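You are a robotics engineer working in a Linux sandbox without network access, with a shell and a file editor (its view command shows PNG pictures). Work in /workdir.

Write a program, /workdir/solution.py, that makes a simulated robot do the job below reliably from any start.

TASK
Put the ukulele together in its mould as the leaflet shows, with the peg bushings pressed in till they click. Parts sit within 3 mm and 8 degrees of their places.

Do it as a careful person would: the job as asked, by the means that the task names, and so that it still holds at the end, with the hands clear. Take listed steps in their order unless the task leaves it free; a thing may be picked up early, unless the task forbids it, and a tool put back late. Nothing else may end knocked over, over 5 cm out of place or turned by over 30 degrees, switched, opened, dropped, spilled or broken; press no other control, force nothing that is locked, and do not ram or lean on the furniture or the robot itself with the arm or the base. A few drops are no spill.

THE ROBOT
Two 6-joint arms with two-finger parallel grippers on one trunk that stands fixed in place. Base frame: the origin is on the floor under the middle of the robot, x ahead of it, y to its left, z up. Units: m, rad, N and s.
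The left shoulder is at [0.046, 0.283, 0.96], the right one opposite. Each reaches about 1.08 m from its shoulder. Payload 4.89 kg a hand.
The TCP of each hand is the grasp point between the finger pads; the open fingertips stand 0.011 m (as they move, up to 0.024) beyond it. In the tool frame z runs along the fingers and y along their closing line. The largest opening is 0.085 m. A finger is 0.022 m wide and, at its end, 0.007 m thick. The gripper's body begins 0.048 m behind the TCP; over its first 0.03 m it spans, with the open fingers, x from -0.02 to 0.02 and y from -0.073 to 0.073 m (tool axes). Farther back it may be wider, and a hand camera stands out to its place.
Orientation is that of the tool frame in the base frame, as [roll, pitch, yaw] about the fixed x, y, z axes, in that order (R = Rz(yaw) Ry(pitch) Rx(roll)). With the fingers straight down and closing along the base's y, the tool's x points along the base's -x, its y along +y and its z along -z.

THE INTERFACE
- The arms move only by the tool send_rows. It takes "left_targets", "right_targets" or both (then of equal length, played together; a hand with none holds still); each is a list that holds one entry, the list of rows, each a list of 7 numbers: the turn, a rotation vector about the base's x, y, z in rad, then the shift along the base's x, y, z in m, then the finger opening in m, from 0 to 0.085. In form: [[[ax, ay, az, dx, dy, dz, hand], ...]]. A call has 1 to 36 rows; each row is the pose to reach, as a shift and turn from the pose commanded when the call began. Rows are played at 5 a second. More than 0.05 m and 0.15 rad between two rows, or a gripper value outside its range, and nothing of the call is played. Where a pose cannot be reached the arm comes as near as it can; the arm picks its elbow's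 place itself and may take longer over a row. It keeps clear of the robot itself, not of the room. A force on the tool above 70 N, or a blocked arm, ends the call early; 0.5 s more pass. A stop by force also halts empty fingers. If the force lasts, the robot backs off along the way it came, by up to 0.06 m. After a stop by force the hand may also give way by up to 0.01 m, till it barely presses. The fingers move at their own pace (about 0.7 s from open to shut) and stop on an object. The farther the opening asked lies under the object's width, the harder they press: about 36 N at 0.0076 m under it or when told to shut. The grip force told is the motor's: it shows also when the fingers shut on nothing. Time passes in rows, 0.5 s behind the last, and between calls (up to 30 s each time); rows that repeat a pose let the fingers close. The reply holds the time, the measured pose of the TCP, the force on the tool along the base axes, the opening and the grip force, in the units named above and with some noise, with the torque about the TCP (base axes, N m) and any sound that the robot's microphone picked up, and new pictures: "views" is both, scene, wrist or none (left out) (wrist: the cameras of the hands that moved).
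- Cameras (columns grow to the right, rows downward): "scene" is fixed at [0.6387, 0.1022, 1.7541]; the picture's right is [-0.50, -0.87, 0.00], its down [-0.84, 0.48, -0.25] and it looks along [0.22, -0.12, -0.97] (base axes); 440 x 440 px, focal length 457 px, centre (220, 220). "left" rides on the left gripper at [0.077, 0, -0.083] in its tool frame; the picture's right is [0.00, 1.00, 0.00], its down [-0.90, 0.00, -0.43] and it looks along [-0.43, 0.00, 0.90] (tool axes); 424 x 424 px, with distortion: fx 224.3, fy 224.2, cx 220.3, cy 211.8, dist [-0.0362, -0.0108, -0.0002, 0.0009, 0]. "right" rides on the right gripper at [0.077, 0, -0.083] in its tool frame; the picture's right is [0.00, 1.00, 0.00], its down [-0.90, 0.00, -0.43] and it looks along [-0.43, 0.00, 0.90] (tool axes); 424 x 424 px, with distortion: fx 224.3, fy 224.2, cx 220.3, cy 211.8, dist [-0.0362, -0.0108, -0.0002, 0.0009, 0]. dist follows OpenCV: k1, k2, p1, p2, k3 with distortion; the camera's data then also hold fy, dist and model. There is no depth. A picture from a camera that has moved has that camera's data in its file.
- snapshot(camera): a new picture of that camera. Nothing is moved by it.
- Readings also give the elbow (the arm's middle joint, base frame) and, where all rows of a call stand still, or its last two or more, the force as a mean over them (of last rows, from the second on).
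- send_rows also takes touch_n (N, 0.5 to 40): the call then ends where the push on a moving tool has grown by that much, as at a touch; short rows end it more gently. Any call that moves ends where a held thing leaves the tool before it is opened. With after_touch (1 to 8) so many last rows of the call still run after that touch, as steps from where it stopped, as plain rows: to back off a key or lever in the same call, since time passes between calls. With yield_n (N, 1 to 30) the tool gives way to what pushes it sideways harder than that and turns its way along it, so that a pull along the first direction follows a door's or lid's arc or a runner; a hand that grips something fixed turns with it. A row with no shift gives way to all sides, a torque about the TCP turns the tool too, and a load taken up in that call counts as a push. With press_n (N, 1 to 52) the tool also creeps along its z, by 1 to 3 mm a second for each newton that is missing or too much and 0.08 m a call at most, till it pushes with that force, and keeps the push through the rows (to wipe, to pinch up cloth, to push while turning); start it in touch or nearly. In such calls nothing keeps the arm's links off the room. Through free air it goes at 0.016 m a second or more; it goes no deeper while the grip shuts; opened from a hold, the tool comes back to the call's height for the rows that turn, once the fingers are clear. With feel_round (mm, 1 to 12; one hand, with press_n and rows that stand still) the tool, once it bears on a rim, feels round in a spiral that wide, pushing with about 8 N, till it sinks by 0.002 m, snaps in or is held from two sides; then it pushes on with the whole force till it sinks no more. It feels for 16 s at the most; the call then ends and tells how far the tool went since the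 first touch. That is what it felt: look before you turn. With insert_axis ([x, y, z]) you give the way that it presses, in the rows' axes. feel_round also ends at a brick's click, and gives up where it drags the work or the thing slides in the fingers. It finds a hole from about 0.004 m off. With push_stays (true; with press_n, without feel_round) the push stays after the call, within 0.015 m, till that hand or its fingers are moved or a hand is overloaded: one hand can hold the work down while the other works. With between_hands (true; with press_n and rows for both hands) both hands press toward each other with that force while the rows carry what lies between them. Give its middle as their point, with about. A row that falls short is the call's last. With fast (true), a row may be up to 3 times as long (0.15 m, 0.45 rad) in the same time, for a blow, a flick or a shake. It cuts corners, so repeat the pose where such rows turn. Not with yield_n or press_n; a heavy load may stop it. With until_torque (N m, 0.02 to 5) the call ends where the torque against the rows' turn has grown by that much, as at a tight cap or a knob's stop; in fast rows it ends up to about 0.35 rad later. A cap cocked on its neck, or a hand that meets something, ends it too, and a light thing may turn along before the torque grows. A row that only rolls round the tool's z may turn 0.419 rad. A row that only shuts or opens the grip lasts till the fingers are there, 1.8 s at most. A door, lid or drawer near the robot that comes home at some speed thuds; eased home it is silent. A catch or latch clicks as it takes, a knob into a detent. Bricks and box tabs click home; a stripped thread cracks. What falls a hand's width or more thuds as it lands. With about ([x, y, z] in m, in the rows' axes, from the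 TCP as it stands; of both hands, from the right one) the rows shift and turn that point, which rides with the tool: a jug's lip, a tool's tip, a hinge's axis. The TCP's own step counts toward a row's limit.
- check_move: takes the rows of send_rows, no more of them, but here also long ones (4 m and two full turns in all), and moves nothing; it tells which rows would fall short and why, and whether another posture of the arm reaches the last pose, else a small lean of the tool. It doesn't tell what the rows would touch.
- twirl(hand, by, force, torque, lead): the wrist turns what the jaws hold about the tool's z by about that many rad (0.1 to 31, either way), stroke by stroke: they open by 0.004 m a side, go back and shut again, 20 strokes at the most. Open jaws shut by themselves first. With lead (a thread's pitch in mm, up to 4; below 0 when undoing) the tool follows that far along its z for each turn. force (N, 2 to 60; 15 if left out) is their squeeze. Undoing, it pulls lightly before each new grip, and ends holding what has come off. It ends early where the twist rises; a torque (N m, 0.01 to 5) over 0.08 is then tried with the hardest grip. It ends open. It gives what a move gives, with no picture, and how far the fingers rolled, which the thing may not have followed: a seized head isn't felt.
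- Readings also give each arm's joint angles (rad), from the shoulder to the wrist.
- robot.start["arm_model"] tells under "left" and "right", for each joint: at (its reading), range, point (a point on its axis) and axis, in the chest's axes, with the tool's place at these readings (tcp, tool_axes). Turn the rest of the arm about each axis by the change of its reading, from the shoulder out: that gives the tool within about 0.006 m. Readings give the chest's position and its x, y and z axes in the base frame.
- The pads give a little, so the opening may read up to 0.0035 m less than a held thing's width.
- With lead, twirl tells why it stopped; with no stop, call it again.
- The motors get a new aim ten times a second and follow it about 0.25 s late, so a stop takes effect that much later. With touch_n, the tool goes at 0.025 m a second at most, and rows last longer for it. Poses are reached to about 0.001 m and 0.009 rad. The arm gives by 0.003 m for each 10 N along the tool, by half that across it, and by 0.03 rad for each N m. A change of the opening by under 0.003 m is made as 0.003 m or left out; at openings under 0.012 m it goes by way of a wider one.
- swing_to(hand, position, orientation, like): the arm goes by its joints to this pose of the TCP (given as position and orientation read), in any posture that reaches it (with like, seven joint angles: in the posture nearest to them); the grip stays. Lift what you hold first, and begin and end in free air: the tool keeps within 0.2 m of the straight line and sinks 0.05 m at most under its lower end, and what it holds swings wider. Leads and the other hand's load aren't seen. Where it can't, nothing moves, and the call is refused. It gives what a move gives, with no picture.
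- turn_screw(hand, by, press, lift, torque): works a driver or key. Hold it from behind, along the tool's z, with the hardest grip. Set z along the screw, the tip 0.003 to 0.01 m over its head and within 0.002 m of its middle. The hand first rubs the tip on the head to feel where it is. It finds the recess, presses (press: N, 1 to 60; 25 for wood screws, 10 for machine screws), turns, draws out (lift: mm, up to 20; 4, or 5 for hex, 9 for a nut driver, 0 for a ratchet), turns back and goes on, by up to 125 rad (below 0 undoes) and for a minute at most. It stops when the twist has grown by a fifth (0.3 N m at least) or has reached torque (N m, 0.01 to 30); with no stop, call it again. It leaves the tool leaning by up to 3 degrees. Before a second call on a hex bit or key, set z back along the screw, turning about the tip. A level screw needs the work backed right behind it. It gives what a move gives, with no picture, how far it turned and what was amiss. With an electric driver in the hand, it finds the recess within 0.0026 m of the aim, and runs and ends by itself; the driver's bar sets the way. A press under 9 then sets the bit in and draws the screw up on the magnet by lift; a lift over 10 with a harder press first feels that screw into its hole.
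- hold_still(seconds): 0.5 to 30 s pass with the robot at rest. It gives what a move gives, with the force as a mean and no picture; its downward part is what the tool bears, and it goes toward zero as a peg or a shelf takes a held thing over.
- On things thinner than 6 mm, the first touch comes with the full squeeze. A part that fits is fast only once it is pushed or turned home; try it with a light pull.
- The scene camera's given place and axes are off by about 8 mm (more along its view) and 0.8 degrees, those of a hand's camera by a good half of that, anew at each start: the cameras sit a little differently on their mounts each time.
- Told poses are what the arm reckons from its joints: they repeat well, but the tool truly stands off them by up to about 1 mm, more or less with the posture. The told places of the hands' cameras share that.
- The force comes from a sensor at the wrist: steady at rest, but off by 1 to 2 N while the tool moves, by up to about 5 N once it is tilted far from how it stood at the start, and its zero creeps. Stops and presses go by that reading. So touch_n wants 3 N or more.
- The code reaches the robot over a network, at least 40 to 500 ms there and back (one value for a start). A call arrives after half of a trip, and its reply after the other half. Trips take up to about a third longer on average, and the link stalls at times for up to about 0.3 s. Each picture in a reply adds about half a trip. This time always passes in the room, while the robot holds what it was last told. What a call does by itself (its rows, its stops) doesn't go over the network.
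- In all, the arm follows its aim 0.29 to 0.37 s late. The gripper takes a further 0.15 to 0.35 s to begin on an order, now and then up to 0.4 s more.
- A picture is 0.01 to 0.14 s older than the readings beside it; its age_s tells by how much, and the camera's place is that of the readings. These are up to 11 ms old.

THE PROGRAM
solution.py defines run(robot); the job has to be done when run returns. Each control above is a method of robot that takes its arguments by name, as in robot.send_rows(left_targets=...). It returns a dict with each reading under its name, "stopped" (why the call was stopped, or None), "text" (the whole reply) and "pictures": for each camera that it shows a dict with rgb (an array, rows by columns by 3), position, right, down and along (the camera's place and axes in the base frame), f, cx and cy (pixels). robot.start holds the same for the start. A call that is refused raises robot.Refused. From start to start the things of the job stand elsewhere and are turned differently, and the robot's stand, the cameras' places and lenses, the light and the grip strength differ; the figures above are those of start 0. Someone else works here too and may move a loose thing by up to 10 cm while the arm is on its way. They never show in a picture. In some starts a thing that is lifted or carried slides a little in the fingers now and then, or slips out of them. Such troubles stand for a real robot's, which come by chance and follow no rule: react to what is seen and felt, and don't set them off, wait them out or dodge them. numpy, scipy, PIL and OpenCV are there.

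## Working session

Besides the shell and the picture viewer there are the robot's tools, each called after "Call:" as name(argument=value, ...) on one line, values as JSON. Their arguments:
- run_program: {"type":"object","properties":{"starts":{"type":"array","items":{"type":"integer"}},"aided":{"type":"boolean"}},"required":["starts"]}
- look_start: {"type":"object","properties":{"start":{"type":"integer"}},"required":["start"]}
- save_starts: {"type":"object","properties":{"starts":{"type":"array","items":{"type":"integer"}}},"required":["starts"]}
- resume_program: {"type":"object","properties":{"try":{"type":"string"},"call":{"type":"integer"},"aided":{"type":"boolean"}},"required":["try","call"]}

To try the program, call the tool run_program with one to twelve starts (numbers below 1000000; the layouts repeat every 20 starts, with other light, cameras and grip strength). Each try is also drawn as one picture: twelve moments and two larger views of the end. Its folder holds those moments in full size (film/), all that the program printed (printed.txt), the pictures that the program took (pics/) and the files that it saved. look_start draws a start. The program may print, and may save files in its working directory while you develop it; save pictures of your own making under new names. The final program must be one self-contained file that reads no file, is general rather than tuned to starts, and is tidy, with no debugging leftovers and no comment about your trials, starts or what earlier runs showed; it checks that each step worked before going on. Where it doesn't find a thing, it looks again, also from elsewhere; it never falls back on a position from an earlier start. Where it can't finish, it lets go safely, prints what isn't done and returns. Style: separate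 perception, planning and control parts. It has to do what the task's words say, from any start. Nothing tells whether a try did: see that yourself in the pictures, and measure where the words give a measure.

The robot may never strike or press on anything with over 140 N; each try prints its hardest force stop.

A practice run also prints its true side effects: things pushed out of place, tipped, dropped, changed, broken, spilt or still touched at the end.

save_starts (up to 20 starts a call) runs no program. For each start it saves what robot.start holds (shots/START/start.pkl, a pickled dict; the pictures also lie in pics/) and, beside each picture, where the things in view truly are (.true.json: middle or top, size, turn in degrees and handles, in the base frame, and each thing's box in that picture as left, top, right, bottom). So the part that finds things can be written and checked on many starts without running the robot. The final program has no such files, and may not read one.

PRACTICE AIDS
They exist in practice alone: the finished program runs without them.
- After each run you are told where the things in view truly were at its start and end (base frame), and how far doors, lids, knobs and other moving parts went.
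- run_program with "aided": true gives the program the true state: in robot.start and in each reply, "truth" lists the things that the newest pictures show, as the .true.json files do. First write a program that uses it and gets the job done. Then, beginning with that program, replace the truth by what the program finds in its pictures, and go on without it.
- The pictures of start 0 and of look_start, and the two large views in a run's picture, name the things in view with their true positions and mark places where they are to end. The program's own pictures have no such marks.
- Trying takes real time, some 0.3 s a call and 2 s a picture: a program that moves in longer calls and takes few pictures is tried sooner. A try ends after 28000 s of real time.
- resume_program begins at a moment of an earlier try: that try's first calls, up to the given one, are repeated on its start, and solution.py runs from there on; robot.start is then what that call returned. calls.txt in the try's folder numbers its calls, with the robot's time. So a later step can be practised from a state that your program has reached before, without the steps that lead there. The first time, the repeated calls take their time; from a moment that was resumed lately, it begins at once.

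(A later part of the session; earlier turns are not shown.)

```bash
cd /workdir/dev; wc -l src/*.py; cat src/a_base.py src/e_kit.py
```

```text
   111 src/a_base.py
   178 src/c_edges.py
    56 src/d_hand.py
   330 src/e_kit.py
   158 src/f_picture.py
   141 src/g_search.py
   307 src/h_bench.py
   127 src/i_astray.py
   103 src/m_kinematics.py
   100 src/n_relief.py
   336 src/o_grips.py
   163 src/p_braces.py
   154 src/s_arm.py
   551 src/t_job.py
  2815 total
"""Assembles the soprano ukulele in its mould, in the order of the leaflet.

The file has five parts: geometry, the kit's drawings, perception, planning and control.
Lengths are in metres and angles in radians, except in the drawings, which are in millimetres.
"""
from copy import copy
from dataclasses import dataclass, field
from functools import cached_property, lru_cache
from itertools import product, takewhile

import cv2
import numpy as np
from scipy.interpolate import CubicSpline
from scipy.sparse import coo_matrix
from scipy.sparse.csgraph import dijkstra
from scipy.spatial import ConvexHull, cKDTree
from scipy.spatial.transform import Rotation

# ======================================================================================
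# Geometry
# ======================================================================================

MM = 1e-3
DEG = np.pi / 180
X, Y, Z = np.eye(3)


def unit(v):
    v = np.asarray(v, float)
    return v / np.maximum(np.linalg.norm(v, axis=-1, keepdims=True), 1e-12)


def cross(a, b):
    return np.array([a[1] * b[2] - a[2] * b[1], a[2] * b[0] - a[0] * b[2], a[0] * b[1] - a[1] * b[0]])


def turn(vector):
    """The rotation matrix of a rotation vector."""
    return Rotation.from_rotvec(np.asarray(vector, float)).as_matrix()


def turn_vector(matrix):
    return Rotation.from_matrix(matrix).as_rotvec()


def turn_between(a, b):
    """The least rotation that takes one direction to another."""
    axis = cross(a, b)
    return turn(unit(axis) * np.arctan2(np.linalg.norm(axis), a @ b))


def wrap(angle, period=2 * np.pi):
    return (angle + period / 2) % period - period / 2


def heading(angle):
    return np.array([np.cos(angle), np.sin(angle), 0.0])


def bearing(vector):
    return float(np.arctan2(vector[1], vector[0]))


class Pose:
    """A rigid placement: position p and rotation matrix R."""

    def __init__(self, p=(0, 0, 0), R=None):
        self.p = np.array(p, float)
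        self.R = np.eye(3) if R is None else np.array(R, float)

    @staticmethod
    def level(p, yaw):
        return Pose(p, turn(Z * yaw))

    def __matmul__(self, other):
        return Pose(self.p + self.R @ other.p, self.R @ other.R)

    def __call__(self, points):
        return np.asarray(points) @ self.R.T + self.p

    @property
    def inv(self):
        return Pose(-self.p @ self.R, self.R.T)

    @property
    def yaw(self):
        return bearing(self.R[:, 0])

    @property
    def tilt(self):
        return float(np.arccos(np.clip(self.R[2, 2], -1, 1)))

    def shifted(self, step):
        return Pose(self.p + step, self.R)

    def at_height(self, z):
        return Pose(np.r_[self.p[:2], z], self.R)

    def toward(self, other, share):
        """The pose that lies this share of the way to the other."""
        return Pose(self.p + (other.p - self.p) * share, turn(turn_vector(other.R @ self.R.T) * share) @ self.R)

    def apart(self, other):
        """The distance and the angle to the other pose."""
        return np.linalg.norm(other.p - self.p), np.linalg.norm(turn_vector(other.R @ self.R.T))

    def nudged(self, twist):
        """This pose shifted along and turned about its own axes."""
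        return self @ Pose(twist[:3], turn(twist[3:]))




@dataclass(eq=False)
class Pinch:
    """Where a part may be held (mm). Without a closing line it is round and any will do.

    'depth' is how far below the point the fingers reach, 'gap' how much wider they come.
    A part is put in only by a pinch that holds it 'steady'. In the fingers it is best
    seen at 'sight' degrees from its upright.
    """
    point: tuple
    closing: np.ndarray | None
    width: float
    depth: float = 0.0
    gap: float = 9.0
    cost: float = 0.0
    steady: bool = True
    sight: float = 0.0


@dataclass(eq=False)
class Kind:
    """The drawing of a part, with its underside at z = 0.

    'rests' are the heights (mm) above the bench at which it may stand, 'pocket' is how deep it
    stands in the tray, 'turns' the number of ways round that it fits (0: any) and 'grain' the
    mesh (mm) on which it is searched. 'slant' is how far (degrees) it may lie from level,
    and 'likeness' the share of its edges that has to show. It is laid out on its 'stand'.
    'falls' are the turns by which it may fall over; then it is held by its 'side_pinches'.
    'in_hand', 'bare' and 'fallen' are its looks between the fingers, out of its pocket and on its side.
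    """
    name: str
    shape: Shape
    pieces: list
    pinches: list = field(default_factory=list)
    rests: tuple = (0,)
    pocket: float = 0.0
    turns: int = 1
    grain: float = 3.0
    slant: float = 0.1
    likeness: float = 0.5
    stand: "Kind | None" = None
    falls: tuple = ()
    side_pinches: list = field(default_factory=list)
    in_hand: Shape | None = None
    bare: Shape | None = None
    fallen: Shape | None = None

    def __post_init__(self):
        self.corners = np.concatenate(self.pieces)
        self.middle = (self.corners.min(0) + self.corners.max(0)) / 2
        self.radius = np.linalg.norm(self.corners - self.middle, axis=1).max()
        self.lies = [turn(vector) for vector in (0 * Z, *self.falls)]
        self.is_round = any(pinch.closing is None for pinch in self.pinches)
        self.is_long = self.radius > 0.05

    def look(self, pose):
        """The edges that the part shows in this pose, whatever it lies on."""
        if pose.tilt < 0.7:
            return (self.bare or self.shape).on_any_ground
        return (self.fallen or Shape(Silhouette(self.pieces, EITHER, self.grain))).on_any_ground


def mirrored(points):
    return np.r_[points, np.asarray(points)[::-1] * (1, -1)]


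# The mould, the body, the soundboard and the neck share their x and y: x runs from the neck
# joint toward the tail.
WAIST = np.array([(0.55, 0), (0.71, 15), (1.87, 31.88), (4.93, 42.54), (12.63, 53.31), (25.27, 61.23),
                  (42, 64.15), (59.9, 61.59), (77.88, 55.55), (94.01, 52.26), (110.41, 55.45),
                  (130.38, 66.26), (152.04, 77.89), (178, 82.15), (202.09, 77.72), (220.28, 65.27),
                  (232.86, 46.37), (239.81, 22.25), (240.28, 0)]) * (1, -1)
HEAD = np.array([(-289.14, 0), (-285.5, 10.18), (-281.48, 20), (-276.96, 25.92), (-266, 28.06),
                 (-240, 27.83), (-217.96, 26.29), (-209.62, 24.26), (-204.59, 20)]) * (1, -1)
PEG_PLACES = [(x, y) for x in (-260.8, -223.85) for y in (15, -15)]
NOTCHES = [(42.88, 61), (178.81, 79)]
BRACE_SECTION = (7, 11.7)
NECK_DOWELS = (-170.62, -14.66)
PIN_ROW = (21, 7, -7, -21)
BOARD, NEST, REST, RIM = 12, 37.1, 51.7, 64.3
NECK_TOP, HEAD_TOP, BRIDGE_TOP, PIN_DOT = 52.1, 49.25, 8.5, 30.3


def draw_mould():
    side, lining, inner = curve(WAIST, 3.0), curve(WAIST, 2.0), curve(WAIST, 7.5)
    outlines = [box(x, y, 16.5, 7.05, NEST, DARKER) for x, y in PEG_PLACES]
    outlines += [
        box(-242.33, 0, 77.2, 60.5, NEST, LIGHTER, pitch=5, margin=4),
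        Outline([(23.5, -45), (23.5, 45)], RIM, LIGHTER, closed=False, pitch=4),
        Outline([(227.5, 35), (227.5, -35)], RIM, LIGHTER, closed=False, pitch=4),
        *both_sides([(12.7, 0), (12.7, -9.7), (0, -7)], RIM, LIGHTER, pitch=1.5, margin=1.5)]
    for stretch in (lining[4:21], lining[25:60], lining[64:]):
        outlines += both_sides(stretch, RIM, LIGHTER, pitch=99)
    for x, y in NOTCHES:
        for cheek in ([(x - 3.75, -y), (x - 3.75, 4 - y)], [(x + 3.75, 4 - y), (x + 3.75, -y)]):
            outlines += both_sides(cheek, RIM, LIGHTER, pitch=1, margin=0.5)
    pieces = [block(-158, 0, 274, 71, 0, BOARD),
              prism(mirrored([(-21, -35), (-13, -84), (128, -94), (257, -94)]), 0, BOARD),
              block(-242.33, 0, 77.2, 60.5, BOARD, NEST), block(-159, 0, 24, 32, BOARD, REST),
              prism(mirrored(side[side[:, 0] < 24]), BOARD, RIM),
              prism(mirrored(side[side[:, 0] > 227]), BOARD, RIM)]
    for y in (-1, 1):
        pieces += [prism(np.r_[side[k:k + 5], inner[k:k + 5]] * (1, y), BOARD, RIM) for k in range(16, 80, 4)]
        pieces += [turned((7, BOARD), (7, 74), x=x, y=y * out) for x, out in ((11.5, 58), (95, 56.5), (221, 72))]
    return Kind("mould", Shape(*outlines), pieces)


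def draw_base_board():
    """What shows of the mould beside the neck."""
    return Shape(*both_sides([(-195, -35.2), (-23, -35.2)], BOARD, PALER, facing="none", pitch=4),
                 *both_sides([(-20.5, -40), (-14, -80)], BOARD, PALER, facing="none"),
                 *both_sides([(-11, -84.2), (20, -84.2)], BOARD, PALER, facing="none", pitch=3))


def draw_hollow():
    """The open body as it shows from afar: dark red inside its pale lining."""
    inner = curve(WAIST, 7.5, 36)
    inner = mirrored(inner[(inner[:, 0] > 23.5) & (inner[:, 0] < 228)])
    return Kind("body", Shape(Outline(inner, RIM, REDDER + DARKER, pitch=9)), [prism(inner, 0, RIM)], grain=4)


def stand_pieces(span, length, height):
    """Two rails and the low bar that joins them."""
    return [block(x, 0, 10, length, 0, height) for x in (-span / 2, span / 2)] + [block(0, 0, span - 10, 18, 0, 4)]


def draw_soundboard():
    side = curve(WAIST)
    shape = Shape(ring(82.8, 0, 43.3, 2.5, DARKER, count=40),
                  *[ring(164.3, y, 4.8, 2.5, DARKER, count=10) for y in PIN_ROW],
                  *both_sides(side[3:], 2.5, LIGHTER, pitch=99, facing="none"),
                  *both_sides([(13.4, 0), (13.4, -10.56), (0, -7.75)], 2.5, LIGHTER, pitch=2, margin=1.5, facing="none"))
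    hole = np.array([82.8, 0])
    sectors = [np.r_[side[a:b + 1:3], side[[b]], hole + 21.5 * unit(side[[a, b]] - hole)]
               for a, b in ((0, 18), (18, 36), (36, 57), (57, 89))]
    pieces = [prism(sector * (1, y), 0, 2.5) for sector in sectors for y in (-1, 1)]

    def across_hole(places, cost, steady):
        spans = hole - mirrored(side[places])
        return [Pinch((*(hole - span / 2 - 10.5 * unit(span)), 1.25), np.r_[unit(span), 0], np.linalg.norm(span) - 21,
                      8, 12, cost, steady) for span in spans]

    pinches = across_hole(slice(8, 12), 0, True) + across_hole(slice(14, 48, 5), 5, False)
    riser = Kind("riser", Shape(), [piece - 4 * MM * X for piece in stand_pieces(147, 84, 12)])
    return Kind("soundboard", shape, pieces, pinches, rests=(12, 0), stand=riser)


def dowel(x, y, foot):
    """A round-topped locating pin."""
    sections = [(3 * np.cos(angle), foot + 3.2 + 1.5 * np.sin(angle)) for angle in (0, 0.4, 0.8, 1.2, 1.5)]
    return Silhouette([turned((3, foot), *sections, x=x, y=y)], -REDDER, 0.8)


def draw_neck_top():
    """What the fretboard is lined up with."""
    return Shape(*[dowel(x, 0, NECK_TOP) for x in NECK_DOWELS],
                 *both_sides([(-190, -18.08), (-5, -22.4)], NECK_TOP, REDDER, facing="none", pitch=8))


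def draw_nut_slot():
    """What the nut is lined up with: the fretboard's end."""
    return Shape(Outline([(-114.5, 17), (-114.5, -17)], 4.7, DARKER - REDDER, closed=False, pitch=1.5),
                 *both_sides([(-113, -18), (-45, -19.65)], 4.7, EITHER, facing="none", pitch=3))


def draw_neck():
    head = curve(HEAD, count=30)
    shape = Shape(*[ring(x, y, 8.3, HEAD_TOP, DARKER) for x, y in PEG_PLACES],
                  *[dowel(x, 0, NECK_TOP) for x in NECK_DOWELS],
                  *both_sides([(-190, -18.06), (0, -22.54), (0, -6), (12.07, -8.5), (12.07, 0)], NECK_TOP, REDDER,
                              facing="none", pitch=3),
                  *both_sides(head, HEAD_TOP, REDDER, facing="none", pitch=99))
    pieces = [prism(mirrored(head[::3]), 37, HEAD_TOP), block(-197.3, 0, 3.6, 35, NECK_TOP, NECK_TOP + 3),
              prism(mirrored([(-205, -18), (0, -22.54)]), 32, NECK_TOP),
              block(-20, 0, 40, 43, 0, NECK_TOP), block(6, 0, 12, 17, 0, NECK_TOP)]
    pinches = [Pinch((x, 0, NECK_TOP - 6), Y, 45 + x * 0.047, 10, 14) for x in (-115, -100)]
    cradle = [block(-21.5, 0, 24, 66, 0, 37), *[block(-21.5, y, 24, 11, 0, 46) for y in (-27.5, 27.5)]]
    return Kind("neck", shape, pieces, pinches, slant=0.4, stand=Kind("cradle", Shape(), cradle))


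def draw_fretboard():
    corners = mirrored([(-114.5, -17.96), (114.5, -23.51)])
    shape = Shape(Outline(corners, 4.7, REDDER, facing="none", pitch=4),
                  *[ring(x, 0, 4.6, 4.7, LIGHTER, count=10) for x in (-35.67, -6.63, 31.15, 81.22)],
                  *[ring(x, 0, 3.5, 4.7, DARKER, count=8) for x in (-95.3, 60.68)])
    pinches = [Pinch((x, 0, 3), Y, 41.5 + x * 0.048, 3.2, 12, abs(x) / 40) for x in (0, -20, 20)]
    marks = np.linspace(*corners[:2], 9)
    slices = [prism(mirrored(marks[k:k + 2]), 0, 5) for k in range(8)]
    return Kind("fretboard", shape, slices, pinches, rests=(12, 0), grain=2,
                stand=Kind("riser", Shape(), stand_pieces(140, 29, 12)))


def draw_bridge():
    body = block(0, 0, 24, 70, 0, BRIDGE_TOP)
    shape = Shape(Silhouette([body], REDDER, 2.5), box(-6, 0, 3.53, 50.7, BRIDGE_TOP, DARKER, pitch=3),
                  *[ring(5.55, y, 5.1, BRIDGE_TOP, DARKER - REDDER, count=10) for y in PIN_ROW],
                  *[ring(0, y, 3.5, BRIDGE_TOP, DARKER - REDDER, count=8) for y in (-30, 30)])
    pinches = [Pinch((0, 0, 5.5), X, 24, 4.2), Pinch((0, 0, 5.5), Y, 70, 4.2)]
    return Kind("bridge", shape, [body], pinches, rests=(0, 14), grain=1.5, falls=(Y * np.pi / 2, -Y * np.pi / 2, Y * np.pi),
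                side_pinches=[Pinch((x, 0, 4.25), Y, 70, steady=False) for x in (-8, 0, 8)])


def draw_bar(name, width, length, height, pinch):
    body = block(0, 0, width, length, 0, height)
    return Kind(name, Shape(Silhouette([body], PALER, width / 2.5)), [body], [pinch], rests=(11, 0), pocket=3, turns=2,
                grain=1.2, falls=(Y * np.pi / 2,), in_hand=Shape(Silhouette([body], EITHER, width / 8)),
                side_pinches=[Pinch((0, 0, height - 3), Y, length, steady=False)])


def draw_brace(name, length):
    width, height = BRACE_SECTION
    body = block(0, 0, width, length, 0, height)
    sides = np.array([X, -X, Z, -Z])
    faces = [Silhouette([body[(body - body.mean(0)) @ side > 0]], PALER, 2.5) for side in sides]

    def nearest_face(eye):
        return faces[np.argmax(sides @ eye)](eye)

    places = [y for y in np.arange(-60, 61, 10) if abs(y) < length / 2 - 12]
    pinches = [Pinch((0, y, z), closing, across, depth, cost=abs(y) / 20, steady=abs(y) < 25)
               for y in places for z, closing, across, depth in ((8, X, width, 5), (height / 2, Z, height, 2.6))]
    shape = Shape(nearest_face, Silhouette([body], WARMER, 5))
    slices = [block(0, y, width, length / 8, 0, height) for y in (np.arange(8) - 3.5) * length / 8]
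    return Kind(name, shape, slices, pinches, rests=(8, 4, 0), turns=2, grain=2, slant=0.4, falls=(Y * np.pi / 2,),
                in_hand=Shape(Silhouette([body], EITHER, 0.9)), fallen=shape)


def draw_peg():
    pieces = [block(0, 0, 16, 6.4, 0, 14.8), turned((13.1, 15.2), (13.1, 26.2)), turned((5, 26.2), (5, 49.7))]
    gleam = [block(0, 0, 14.3, 5.5, 0, 13.8), turned((11.4, 14.4), (11.4, 25.7)), turned((2.8, 25.7), (2.8, 50))]
    shape = Shape(Silhouette(pieces[1:], EITHER), ring(0, 0, 13.1, 26.2, WARMER), ring(0, 0, 3, 49.7, LIGHTER, count=8))
    in_hand = Shape(arc_toward_eye(ring(0, 0, 13, 26.2, EITHER, count=32), -0.75),
                    Silhouette([turned((4.9, 26.2), (4.9, 48.2), (3.6, 48.8))], EITHER, 0.9))
    return Kind("tuning peg", shape, pieces, [Pinch((0, 0, 20), None, 13.1, 7)], rests=(5,), pocket=9, turns=2,
                grain=1.2, falls=(X * np.pi / 2, Y * np.pi / 2), in_hand=in_hand,
                bare=Shape(Silhouette(pieces, EITHER), *shape.outlines[1:]), fallen=Shape(Silhouette(gleam, EITHER)),
                side_pinches=[Pinch((0, 0, 42), X, 5), Pinch((0, 0, 42), Y, 5)])


def draw_bushing():
    pieces = [turned((7.8, 0), (7.8, 6.8)), turned((12.4, 6.8), (12.4, 9.7))]
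    shape = Shape(Silhouette(pieces, PALER), ring(0, 0, 5.6, 9.7, DARKER, count=12))
    return Kind("peg bushing", shape, pieces, [Pinch((0, 0, 8.2), None, 12.4, 3.5, 7)], rests=(14, 0), turns=0, grain=1.2,
                falls=(X * 71 * DEG, unit(X + Y) * np.pi),
                side_pinches=[Pinch((0, 0, 8.2), X, 12.4, steady=False), Pinch((0, 0, 2.5), X, 7.8, steady=False)])


def draw_pin():
    egg = [(7.8 * np.sqrt(1 - t * t), 25.5 + 5.5 * t) for t in (-0.85, -0.7, -0.4, 0, 0.4, 0.7, 0.88)]
    pieces = [turned((2.4, 0), (4, 1.3), (4.5, 21)), turned(*egg)]
    shape = Shape(Silhouette(pieces, DARKER), ring(0, 0, 2.8, PIN_DOT, LIGHTER, count=8))
    return Kind("bridge pin", shape, pieces, [Pinch((0, 0, 25.5), None, 7.8, 5, sight=28)], rests=(4,), pocket=10, turns=0,
                grain=1.0, falls=(X * 86 * DEG,), in_hand=Shape(Silhouette(pieces, EITHER, 0.7)),
                side_pinches=[Pinch((0, 0, 25.5), X, 7.8, sight=28)])


def draw_tray():
    posts = [(x, 18) for x in (38, 74, 110, 146)]
    shape = Shape(box(0, 0, 341, 68, 14, np.array([0, -1.0, 1.0]), pitch=8, facing="none"),
                  *[ring(x, y, 4.5, 20, WARMER, count=8) for x, y in posts])
    return Kind("tray", shape, [block(0, 0, 341, 68, 0, 14), *[turned((5, 14), (5, 21), x=x, y=y) for x, y in posts]], grain=2)


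def draw_rack():
    shape = Shape(*[box(x, 0, 10, 56, 8, REDDER, pitch=3) for x in (-40, 40)],
                  *both_sides([(-33, -9), (33, -9)], 4, WARMER, pitch=4))
    return Kind("rack", shape, stand_pieces(80, 56, 8), turns=2, grain=2, likeness=0.3)


MOULD, HOLLOW, TRAY, RACK = draw_mould(), draw_hollow(), draw_tray(), draw_rack()
SOUNDBOARD, NECK, FRETBOARD, BRIDGE = draw_soundboard(), draw_neck(), draw_fretboard(), draw_bridge()
SHORT_BRACE, LONG_BRACE = BRACES = draw_brace("short brace", 122), draw_brace("long brace", 158)
PEG, BUSHING, PIN = draw_peg(), draw_bushing(), draw_pin()
NUT, SADDLE = BARS = (draw_bar("nut", 4.8, 35.5, 9.5, Pinch((0, 0, 7.3), X, 4.8, 3, sight=50)),
                      draw_bar("saddle", 3, 49.6, 11.3, Pinch((0, 0, 8.8), X, 3, 3.6)))


@dataclass(eq=False)
class Step:
    """One part's way into its host. All heights are in millimetres.

    The part meets its host at 'entry' above its seat, where its 'keys' have to be within
    'play' of their places. It may be let go as 'early' above its seat; with a 'drop' it is let
    go at least that high, and falls home. Once seated, it hides up to 'sunk'.
    With a 'lead', it goes down in that pose beside its seat's, and 'nudge' is the force (N) that helps it
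    over a rim. It is sighted from its 'views': a step back, and steps along the host's x and y.
    """
    kind: Kind
    host: Kind
    place: tuple
    entry: float
    keys: list
    play: float = 0.25
    early: float = 0.0
    drop: float = 0.0
    sunk: float = 0.0
    lead: Pose | None = None
    views: tuple = ((22, 0, 0),)
    nudge: float = 8.0
    landmarks: Shape | None = None

    @property
    def seat(self):
        return Pose(np.array(self.place) * MM)


def leaflet():
    """The steps in the order of the leaflet."""
    steps = [Step(kind, MOULD, (x, 0, RIM - 11.7), 11.7, [(0, -y), (0, y)], play=0.4, early=1, sunk=11)
             for kind, (x, y) in zip(BRACES, NOTCHES)]
    steps += [Step(SOUNDBOARD, MOULD, (0, 0, RIM), 9.7, [(10, 0), (220, 0)], play=0.45, early=3.5)]
    steps += [Step(PEG, MOULD, (x, y, NEST - 10.1), 10.1, [(-7, 0), (7, 0)], early=4.5, sunk=10.1)
              for x, y in PEG_PLACES]
    heel_clear = Pose(np.array([-0.5, 0, NECK_TOP]) * MM, turn(Y * DEG)) @ Pose(-Z * NECK_TOP * MM)
    steps += [Step(NECK, MOULD, (-0.3, 0, RIM + 2.5 - NECK_TOP), NECK_TOP, [(6, 0)], play=0.4, early=1,
                   lead=heel_clear, nudge=0, landmarks=draw_base_board())]
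    steps += [Step(BUSHING, NECK, (x, y, HEAD_TOP - 6.8), 19.6, [(0, 0)], play=0.3, early=9, drop=9, sunk=6.8)
              for x, y in PEG_PLACES]
    steps += [Step(FRETBOARD, NECK, (-75.33, 0, NECK_TOP), 4.7, [(-95, 0), (61, 0)], play=0.3,
                   views=((130, 0, -36), (22, 0, -36)), landmarks=draw_neck_top()),
              Step(BRIDGE, SOUNDBOARD, (158.75, 0, 2.5), 4.5, [(0, -30), (0, 30)]),
              Step(NUT, FRETBOARD, (-117.35, 0, 0), 5, [(0, -15), (0, 15)], early=1.5, sunk=3,
                   views=((42, 0, 0),), landmarks=draw_nut_slot()),
              Step(SADDLE, BRIDGE, (-6, 0, BRIDGE_TOP - 5), 5, [(0, -24), (0, 24)], early=0.5, sunk=5,
                   views=((30, 0, 0),))]
    steps += [Step(PIN, BRIDGE, (5.55, y, BRIDGE_TOP - 22.3), 22.3, [(0, 0)], early=16, drop=8, sunk=22.3,
                   views=((15, 26, 0),))
              for y in PIN_ROW]
    return steps
```

```bash
cd /workdir/dev; cat src/o_grips.py src/n_relief.py
```

```text
RELEASE_GAP = 6 * MM
STEP_BACK = 0.022


@dataclass(eq=False)
class Grip:
    """A way to hold a part: the pinch, the tool's pose in the part's frame and a cost for a poor bite."""
    pinch: Pinch
    tool: Pose
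    cost: float = 0.0

    def __post_init__(self):
        self.point, self.width = np.array(self.pinch.point) * MM, self.pinch.width * MM
        self.opening = min(self.width + self.pinch.gap * MM, WIDEST)
        self.slack = min(self.width + RELEASE_GAP, WIDEST)

    def lean(self, pose):
        return np.arccos(-0.999999 * (pose.R[2] @ self.tool.R[:, 2]))

    def suits(self, pose):
        """Whether, with the part in this pose, the tool comes from above and closes about level."""
        _, across, along = pose.R[2] @ self.tool.R
        return along < -0.45 and abs(across) < 0.25

    @cached_property
    def awkwardness(self):
        """Low if, with the part upright, the tool stands steeply and the camera has the best view of it."""
        sight = np.arccos(unit(self.tool(CAMERA_MOUNT.p) - self.point)[2]) / DEG
        return ((sight - self.pinch.sight) / 20) ** 2 + (self.lean(Pose()) / (30 * DEG)) ** 2 + self.pinch.cost + self.cost


@dataclass
class Plan:
    """Which hand takes a part to the goal and how; if the other hand fetches it, with what grip and where they meet."""
    side: str
    grip: Grip
    goal: Pose
    fetch: Grip | None = None
    meeting: Pose | None = None


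def other_side(side):
    return "left" if side == "right" else "right"


def closing_lines(pinch):
    if pinch.closing is None:
        return [heading(angle) for angle in np.arange(0, 360, 15) * DEG]
    return [pinch.closing, -pinch.closing]


def pinching(point, R, width, depth):
    """The tool pose that has the point well inside the pads, whose lowest corner is depth under it."""
    inset = min(depth / (abs(R[2, 0]) + abs(R[2, 2])), FINGER_WIDTH / 2)
    return Pose(point - R @ [-np.sign(R[2, 0]) * (FINGER_WIDTH / 2 - inset), 0, fingertip(width) - inset], R)


def grips_from_above(kind, pose, shallow=1.0):
    """All usual grips by which the part may be taken as it lies."""
    for pinch in kind.pinches:
        point = pose(np.array(pinch.point) * MM)
        for closing in closing_lines(pinch):
            across = pose.R @ closing
            if abs(across[2]) < (0.5 if kind.is_long else 0.2):
                down = unit(across * across[2] - Z)
                for lean in np.arange(-46, 47, 4) * DEG:
                    along = turn(across * lean) @ down
                    R = np.c_[cross(across, along), across, along]
                    tool = pinching(point, R, pinch.width * MM, pinch.depth * shallow * MM)
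                    yield Grip(pinch, pose.inv @ tool)


@lru_cache(maxsize=None)
def side_grips(kind):
    """The grips from all round that a part which has fallen over is turned by. The pads touch only its pinch."""
    grips = []
    for pinch in kind.side_pinches:
        point, width = np.array(pinch.point) * MM, pinch.width * MM
        for across, angle, x, inset in product(closing_lines(pinch), np.arange(0, 360, 5) * DEG,
                                               (0, 5.5, -5.5, 8.5, -8.5), (4, 2) if kind.is_round else (4, 2, 1)):
            along = turn(across * angle) @ -Z
            R = np.c_[cross(across, along), across, along]
            tool = Pose(point - R @ [x * MM, 0, fingertip(width) - inset * MM], R)
            body = tool.inv(part_cloud(kind))
            wide = body[np.abs(body[:, 1]) > width / 2 + 0.3 * MM]
            if not np.any((np.abs(wide[:, 0]) < FINGER_WIDTH / 2 + 0.5 * MM) & (wide[:, 2] < fingertip(width) + 0.5 * MM)):
                grips.append(Grip(pinch, tool, 6 / inset + abs(x) / 10))
    return grips


def rough_grips(kind, pose):
    """Grips by any two opposite sides. They only serve to get a part out of a tight spot."""
    points = pose(part_cloud(kind))
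    angles = [bearing(axis) for axis in pose.R.T if abs(axis[2]) < 0.36]
    if kind.is_round and abs(pose.R[2, 2]) > 0.9:
        angles = np.arange(0, 180, 15) * DEG
    for angle, sign, share, bite in product(angles, (1, -1), (0, 0.25, -0.25, 0.42, -0.42), (1.0, 0.6)):
        across = sign * heading(angle)
        frame = Pose(pose(kind.middle) * (1, 1, 0), np.c_[cross(across, Z), across, Z])
        local = frame.inv(points)
        place = share * np.ptp(local[:, 0])
        heights = local[np.abs(local[:, 0] - place) < 5 * MM, 2]
        depth = max(bite * np.ptp(heights) - 0.7 * MM, MM)
        point = frame(np.array([place, 0, heights.max() - 0.3 * depth]))
        for lean in np.arange(-44, 45, 4) * DEG:
            along = turn(across * lean) @ -Z
            R = np.c_[cross(across, along), across, along]
            x, y, z = pinching(point, R, 0, 0.7 * depth).inv(points).T
            held = y[(np.abs(x) < FINGER_WIDTH / 2 + MM) & (z < fingertip(0) + 1.5 * MM)]
            if len(held) and 4 * MM < (width := np.ptp(held)) < WIDEST - 6 * MM:
                middle = point + across * (held.min() + width / 2)
                pinch = Pinch(pose.inv(middle) / MM, across @ pose.R, width / MM, gap=6, steady=False)
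                yield Grip(pinch, pose.inv @ pinching(middle, R, width, 0.7 * depth), 5 * abs(share) + 6 * MM / depth)


def pinched(grip, tool):
    """The tool's pose in the part's frame once the closing pads have centred and squared the part."""
    R = tool.R
    if grip.pinch.closing is not None:
        R = turn_between(R[:, 1], grip.tool.R[:, 1]) @ R
    lever = tool.inv(grip.point) * (1, 0, 1)
    return Pose(grip.point - R @ lever, R)


def stepped_back(tool, rise, back=STEP_BACK):
    """The pose from which the camera sees what was between the fingers."""
    return tool.shifted(way_out(tool) * rise - back * ahead(tool))


def backed(tool, distance):
    return tool.shifted(-tool.R[:, 2] * distance)


def overlap(tool, openings, relief, own=None, room=4):
    """How much higher the hand has to stay to clear the relief; infinite if it meets the part's own."""
    most = -np.inf
    for opening in openings:
        fingers, rest = map(tool, hand_cloud(round(opening / MM)))
        if own and own.clearance(rest, room) < room * MM:
            return np.inf
        most = max(most, 0.4 * MM - relief.clearance(fingers, 1), room * MM - relief.clearance(rest, room))
    return most


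def strain(model, tool, rise, reserve=1.0):
    """How far the wrist is from its usual spin; infinite if this pose or the view of it is out of reach."""
    if not model.reaches(tool, tool.shifted(way_out(tool) * rise), stepped_back(tool, rise + 0.01), reserve=reserve):
        return np.inf
    return 0.4 * abs(model.posture(tool)[5] + 2.6)


def seats_of(step, host):
    """The poses that the part may take in its host."""
    turns = step.kind.turns or 24
    return [host @ step.seat @ Pose(R=turn(Z * 2 * np.pi * k / turns)) for k in range(turns)]


def crowding(relief, places):
    """How much stands about each place that is higher than it."""
    return sum(weight * np.clip(relief.height(places, margin) - places[..., 2], 0, most)
               for margin, most, weight in ((15, 0.02, 15), (30, 0.003, 300), (45, 0.04, 4), (80, 0.04, 3)))


def free_place(bench, relief, model):
    """The most open place on the bench that is near to an arm."""
    places = bench.places(np.arange(-370, 240, 10), np.arange(-255, -100, 10))
    return places[np.argmin(crowding(relief, places) + np.linalg.norm(places - model.base, axis=1))]


def plan_sweep(bench, model, thing):
    """The poses by which the shut fingers push a part toward more open ground, or else drag it by its top; or None."""
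    relief, points = bench.relief(without=thing), thing.pose(part_cloud(thing.kind))
    low, high = points[:, 2].min(), points[:, 2].max()
    steps = [heading(angle * DEG) * length for angle in range(0, 360, 30) for length in (0.02, 0.045)]
    steps = [step for step in steps if all(abs(relief.clearance(points + share * step / 4)) < 2 * MM for share in (1, 2, 3, 4))]
    steps.sort(key=lambda step: crowding(relief, np.r_[thing.middle[:2], low + MM] + step) + step[0])
    angles = np.arange(0, 360, 45) * DEG
    for pushing, step, lean, azimuth, spin in product((True, False), steps[:8], (5, 15, 25, 35), angles, angles):
        R, way = leaning(azimuth, lean * DEG) @ turn(Z * spin), unit(step)
        tips = hand_cloud(0)[0] @ R.T
        foot = tips[tips[:, 2] < tips[:, 2].min() + 0.5 * MM].mean(0)
        start = Pose(np.r_[thing.middle[:2], low + 1.2 * MM if pushing else high - MM] - foot, R)
        if pushing:
            front = np.max(tips[tips[:, 2] + start.p[2] < high + MM] @ way) + start.p @ way
            start = start.shifted(way * (np.min(points @ way) - front - 1.5 * MM))
        poses = [start] + straight(start, start.shifted(step), 0.004)
        if model.reaches(start, poses[-1], start.shifted(Z * 0.03)):
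            if all(overlap(pose, (0,), relief, room=2) <= 0 for pose in poses[::2] + poses[-1:]):
                return poses
    return None


class Planner:
    """Chooses how a part is held, so that the hand fits both where it lies and where it goes."""

    def __init__(self, bench, models, thing, step, host):
        self.bench, self.models, self.thing, self.kind, self.step = bench, models, thing, thing.kind, step
        self.seats = seats_of(step, host)
        self.relief = bench.relief(without=thing)
        self.own, self.own_seated = (Relief(bench.floor, Thing(self.kind, pose).pieces) for pose in (thing.pose, self.seats[0]))
        for name in ("grips", "taking", "seating", "direct", "onward"):
            setattr(self, name, lru_cache(maxsize=None)(getattr(self, name)))

    def grips(self, pose):
        """Groups of the grips that may take the part in this pose, the likelier first."""
        usual = [list(grips_from_above(self.kind, pose, shallow)) for shallow in (1.0, 0.7)]
        return usual * (self.kind in BRACES or pose.tilt < 0.6) + [[grip for grip in side_grips(self.kind) if grip.suits(pose)]]

    def taking(self, side, grip, pose):
        """The cost of taking the part in this pose. A pose that is only planned needs more reach to spare."""
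        tool, is_here = pose @ grip.tool, pose is self.thing.pose
        cost = strain(self.models[side], tool, 0.045, 1 if is_here else 3)
        if cost < np.inf and overlap(tool, (grip.width, grip.opening), self.relief, self.own if is_here else None) <= 0:
            return cost
        return np.inf

    def seating(self, side, grip):
        """The cost and the seat for the easiest way to put the part in with this grip."""
        if grip.lean(Pose()) > 61 * DEG or not grip.pinch.steady:
            return np.inf, None
        costs = [strain(self.models[side], seat @ grip.tool, self.step.entry * MM + 0.02) for seat in self.seats]
        for cost, seat in sorted(zip(costs, self.seats), key=lambda entry: entry[0]):
            if (cost < np.inf
                    and overlap(seat @ grip.tool, (grip.width, grip.slack), self.relief, self.own_seated) <= self.step.early * MM
                    and (self.kind not in BRACES or plan_rocking(self.models[side], self.kind, seat.shifted(X * 3 * MM), grip))):
                return cost + grip.awkwardness, seat
        return np.inf, None

    def direct(self, pose):
        """The best plan that takes the part from this pose to its seat, or None."""
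        best, lowest = None, np.inf
        for grips in self.grips(pose):
            for grip, side in product(sorted(grips, key=lambda grip: grip.awkwardness), self.models):
                if grip.pinch.steady and grip.lean(Pose()) < 61 * DEG and grip.awkwardness < lowest:
                    if (cost := self.taking(side, grip, pose)) < lowest:
                        effort, seat = self.seating(side, grip)
                        if cost + effort < lowest:
                            best, lowest = Plan(side, grip, seat), cost + effort
            if best:
                return best
        return self.two_handed(pose) if self.kind in BRACES else None

    def two_handed(self, pose):
        """A plan in which one hand fetches the part and hands it to the other."""
        upright = list(grips_from_above(self.kind, Pose()))
        for side in ("right", "left"):
            firsts = [(cost, grip) for grip in self.grips(pose)[0] if (cost := self.taking(other_side(side), grip, pose)) < np.inf]
            seconds = [(*self.seating(side, grip), grip) for grip in upright if firsts]
            pairs = [(a + b, fetch, grip, seat) for a, fetch in firsts for b, seat, grip in seconds
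                     if b < np.inf and abs(fetch.point[1] - grip.point[1]) > 0.035]
            for _, fetch, grip, seat in sorted(pairs, key=lambda pair: pair[0]):
                if hands_apart(fetch, grip) and (meeting := self.meeting(side, fetch, grip)):
                    return Plan(side, grip, seat, fetch, meeting)
        return None

    def meeting(self, side, fetch, grip):
        """A pose for the part low over the bench's front at which both hands reach it from above."""
        left, right = (grip, fetch) if side == "left" else (fetch, grip)
        across = Y * np.sign(left.point[1] - right.point[1])
        up = -unit((fetch.tool.R[:, 2] + grip.tool.R[:, 2]) * (1, 0, 1))
        bulk = np.concatenate([part_cloud(self.kind), *(way.tool(points) for way in (fetch, grip) for points in hand_cloud(24))])
        for place, yaw in product(self.bench.places((-200, -120, -40), (-205,)), np.array([0, 15, -15, 30, -30]) * DEG):
            pose = clear_of(self.relief, Pose(place, turn(Z * yaw) @ np.array([cross(across, up), across, up])), bulk, 7 * MM)
            if max(strain(self.models[side], pose @ grip.tool, 0.06, 3),
                   strain(self.models[other_side(side)], pose @ fetch.tool, 0.06, 3)) < np.inf:
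                return pose
        return None

    @cached_property
    def clearings(self):
        """Frames on the open bench, turned all ways."""
        yaws = np.array([0, 180, 90, 270, *range(30, 360, 90), *range(60, 360, 90)]) * DEG + self.bench.mould.yaw
        places = [free_place(self.bench, self.relief, model) for model in self.models.values()]
        return [Pose.level(place, yaw) for place, yaw in product(places, yaws)]

    @cached_property
    def stops(self):
        """Poses in which the part may be set down on its way: on its stand, across a rail or on the open bench."""
        kind, bench = self.kind, self.bench
        if kind.stand:
            return [bench.homes[kind]] if kind in bench.homes else []
        lies = [R for R in kind.lies if R[2, 2] > -0.5 and (R[2, 2] < 0.5 or kind not in (PEG, PIN))]
        lies += [turn(X * np.pi / 2)] * (kind is BUSHING)
        rails = [riser.pose @ Pose.level(rail.mean(0) * (1, 1, 2) - 0.02 * Y, yaw * DEG)
                 for riser in bench.of_kind(SOUNDBOARD.stand, False) * (kind in BARS)
                 for rail, yaw in product(riser.kind.pieces[:2], (-90, 90))]
        return [frame @ standing(kind, 0, R) for R, frame in product(lies, rails + self.clearings)]

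    def setting(self, side, grip, stop):
        """The cost of setting the part down at a stop. Unless it is to stand there, it may fall a little."""
        tool = stop @ grip.tool
        if not grip.suits(stop) or strain(self.models[side], tool, 0.03, 2) == np.inf:
            return np.inf
        fall = max(0.0, overlap(tool, (grip.width, grip.slack), self.relief))
        return fall / (2 * MM) if fall < (2 * MM if stop.tilt < 0.1 else 12 * MM) else np.inf

    def transfer(self, pose, stop, more=()):
        """The best plan that takes the part from this pose to a stop, or None. It may use more than the usual grips."""
        best, lowest = None, np.inf
        grips = [(grip.cost + grip.pinch.cost + (grip.lean(pose) ** 2 + grip.lean(stop) ** 2) / 0.3, grip)
                 for grips in (*self.grips(pose), more) for grip in grips if grip.suits(stop)]
        for (cost, grip), side in product(sorted(grips, key=lambda entry: entry[0]), self.models):
            if cost < lowest and self.taking(side, grip, pose) < np.inf:
                if (cost := cost + self.setting(side, grip, stop)) < lowest:
                    best, lowest = Plan(side, grip, stop), cost
        return best

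    def onward(self, pose, stages, more=()):
        """The first move of a way to the seat by so many stops, or None."""
        if not stages:
            return self.direct(pose)
        return next((plan for stop in self.stops if stop is not pose and self.onward(stop, stages - 1)
                     and (plan := self.transfer(pose, stop, more))), None)

    def detour(self):
        """A plan that sets the part down on its way; failing that, more upright or as it lies on the open bench."""
        here = self.thing.pose
        if (plan := self.onward(here, 1)) or self.kind.stand:
            return plan
        rough = tuple(rough_grips(self.kind, here))
        if plan := self.onward(here, 1, rough) or self.onward(here, 2, rough):
            return plan
        stops = [stop for stop in self.stops if stop.tilt < here.tilt - 1]
        stops += [frame @ standing(self.kind, 0, laid_flat(self.kind, here, self.relief).R) for frame in self.clearings]
        return next(filter(None, (self.transfer(here, stop, rough) for stop in stops)), None)


def hands_apart(fetch, grip):
    """Whether two hands that hold one part stay clear of each other as they come and go."""
    giver, taker = (np.concatenate(hand_cloud(round(way.opening / MM) + 6)) for way in (fetch, grip))
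    tree, taker = cKDTree(fetch.tool(giver[::7])), grip.tool(taker)
    if tree.query(taker[::7], distance_upper_bound=0.02)[0].min() < 0.016:
        return False
    return cKDTree(fetch.tool(giver)).query(taker, distance_upper_bound=0.02)[0].min() > 0.016


def cloud(pieces, pitch):
    """Points all over convex pieces, about a pitch apart."""
    found = []
    for piece in pieces:
        faces = piece[ConvexHull(piece, qhull_options="QJ").simplices]
        count = int(np.ptp(piece, axis=0).max() / pitch) + 2
        shares = np.array([(i, j, count - i - j) for i in range(count + 1) for j in range(count + 1 - i)]) / count
        points = np.r_[piece, (shares @ faces).reshape(-1, 3)]
        found.append(points[np.unique(np.floor(points / pitch), axis=0, return_index=True)[1]])
        found.append(piece)
    return np.concatenate(found)


@lru_cache(maxsize=None)
def hand_cloud(opening_mm):
    """Points on the two fingers, and on the rest of the hand."""
    pieces = hand_pieces(opening_mm * MM)
    return cloud(pieces[:4], 2 * MM), cloud(pieces[4:] + [CAMERA_HOUSING], 8 * MM)


@lru_cache(maxsize=None)
def part_cloud(kind):
    return cloud(kind.pieces, max(kind.radius / 15, 2 * MM))


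def straight(start, end, pace):
    """Poses along a straight line, at most a pace apart."""
    distance, angle = start.apart(end)
    count = int(max(distance / pace, angle / 0.12)) + 1
    return [start.toward(end, k / count) for k in range(1, count + 1)]


def paced(poses, pace):
    """Evenly spread poses along the way through the given ones, at most a pace apart."""
    steps = np.array([a.apart(b) for a, b in zip(poses, poses[1:])]) / (pace, 0.1)
    marks = np.r_[0, np.cumsum(steps.max(1) + 1e-6)]
    places = np.interp(np.linspace(0, marks[-1], int(marks[-1]) + 2)[1:-1], marks, np.arange(len(poses)))
    return [poses[int(place)].toward(poses[int(place) + 1], place % 1) for place in places] + poses[-1:]


def clear_of(relief, pose, points, margin):
    """The pose, raised if need be so that the points are the margin above everything."""
    return pose.shifted(Z * max(0.0, margin - relief.clearance(pose(points), 4)))


def high_route(model, relief, start, end, points):
    """A quick route that rises enough for the points, given in the tool frame, to pass well over everything."""
    def raised(pose, level):
        return model.in_reach(pose.shifted(Z * max(0.0, level - pose(points)[:, 2].min())))

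    for level in relief.heights.min() + np.arange(0.0, 0.26, 0.025):
        first, last = raised(start, level), raised(end, level)
        across = model.route(first, last)
        checked = [first] + across
        checked += [a.toward(b, 0.5) for a, b in zip(checked, across)]
        if all(relief.clearance(pose(points), 10) > 0.018 for pose in checked):
            break
    rise = model.route(start, first) if np.linalg.norm(first.p - start.p) > MM else []
    sink = model.route(last, end) if np.linalg.norm(last.p - end.p) > MM else []
    return rise + rise[-1:] + across + across[-1:] * bool(sink) + sink


def even_path(bench, relief, start, end):
    """The corners of a path that keeps to even ground within easy reach."""
    grid = bench.places(np.arange(-400, 300, 10), np.arange(-300, 160, 10))
    nodes = np.r_[[start, end], grid]
    around = nodes[:, None] + np.array([heading(angle) for angle in np.arange(0, 360, 30) * DEG]) * 0.012
    u, v, _ = bench.mould.inv(nodes).T / MM
    toll = (1 + 5 * np.minimum((relief.height(nodes, 22) - relief.height(around).min(1)) / 0.03, 1.5)
            + 5 * (v > -35) + 20 * ((v < -265) | (u < -390) | (u > 250)))
    a, b = cKDTree(nodes[:, :2]).query_pairs(0.024, output_type="ndarray").T
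    costs = (np.linalg.norm((nodes[a] - nodes[b])[:, :2], axis=1) + 1e-6) * (toll[a] + toll[b])
    graph = coo_matrix((costs, (a, b)), shape=(len(nodes),) * 2)
    onward, path = dijkstra(graph, directed=False, indices=1, return_predecessors=True)[1], [0]
    while path[-1] != 1:
        path.append(onward[path[-1]] if onward[path[-1]] >= 0 else 1)
    return nodes[path]


def low_route(model, relief, start, end, path, points):
    """A slow route for a load: the TCP follows the path, and the points keep just over the relief."""
    first, last = model.posture(start), model.posture(end)
    pitch = turn_vector(turn_between(end.R[2], start.R[2]))
    swing = (last - first) @ (1, 0, 0, 0, 0, -1)
    yaw = swing + wrap(Pose(R=end.R @ turn(-pitch) @ start.R.T).yaw - swing)
    marks = np.r_[0, np.cumsum(np.linalg.norm(np.diff(path[:, :2], axis=0), axis=1) + 1e-6)]
    shares = np.linspace(0, 1, int(max(marks[-1] / 0.004, abs(yaw) / 0.04, np.linalg.norm(pitch) / 0.04)) + 2)
    poses = []
    for share in shares:
        place = [np.interp(share * marks[-1], marks, path[:, axis]) for axis in (0, 1)]
        pose = Pose(np.r_[place, start.toward(end, share).p[2]], turn(Z * yaw * share) @ start.R @ turn(pitch * share))
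        poses.append(model.in_reach(pose) if 0 < share < 1 else pose)
    least = np.array([pose.p[2] + 6 * MM - relief.clearance(pose(points), 8) for pose in poses])
    least[[0, -1]] = np.maximum(least[[0, -1]], (start.p[2], end.p[2]))
    heights = np.max(least - 0.004 * np.abs(np.subtract.outer(*[np.arange(len(poses))] * 2)), axis=1)
    across = [model.in_reach(pose.at_height(height), 0.3) for pose, height in zip(poses, heights)]
    return (straight(start, across[0], 0.007) + paced(across, 0.01)
            + (straight(across[-1], end, 0.007) if heights[-1] > end.p[2] + MM else [end]))
```

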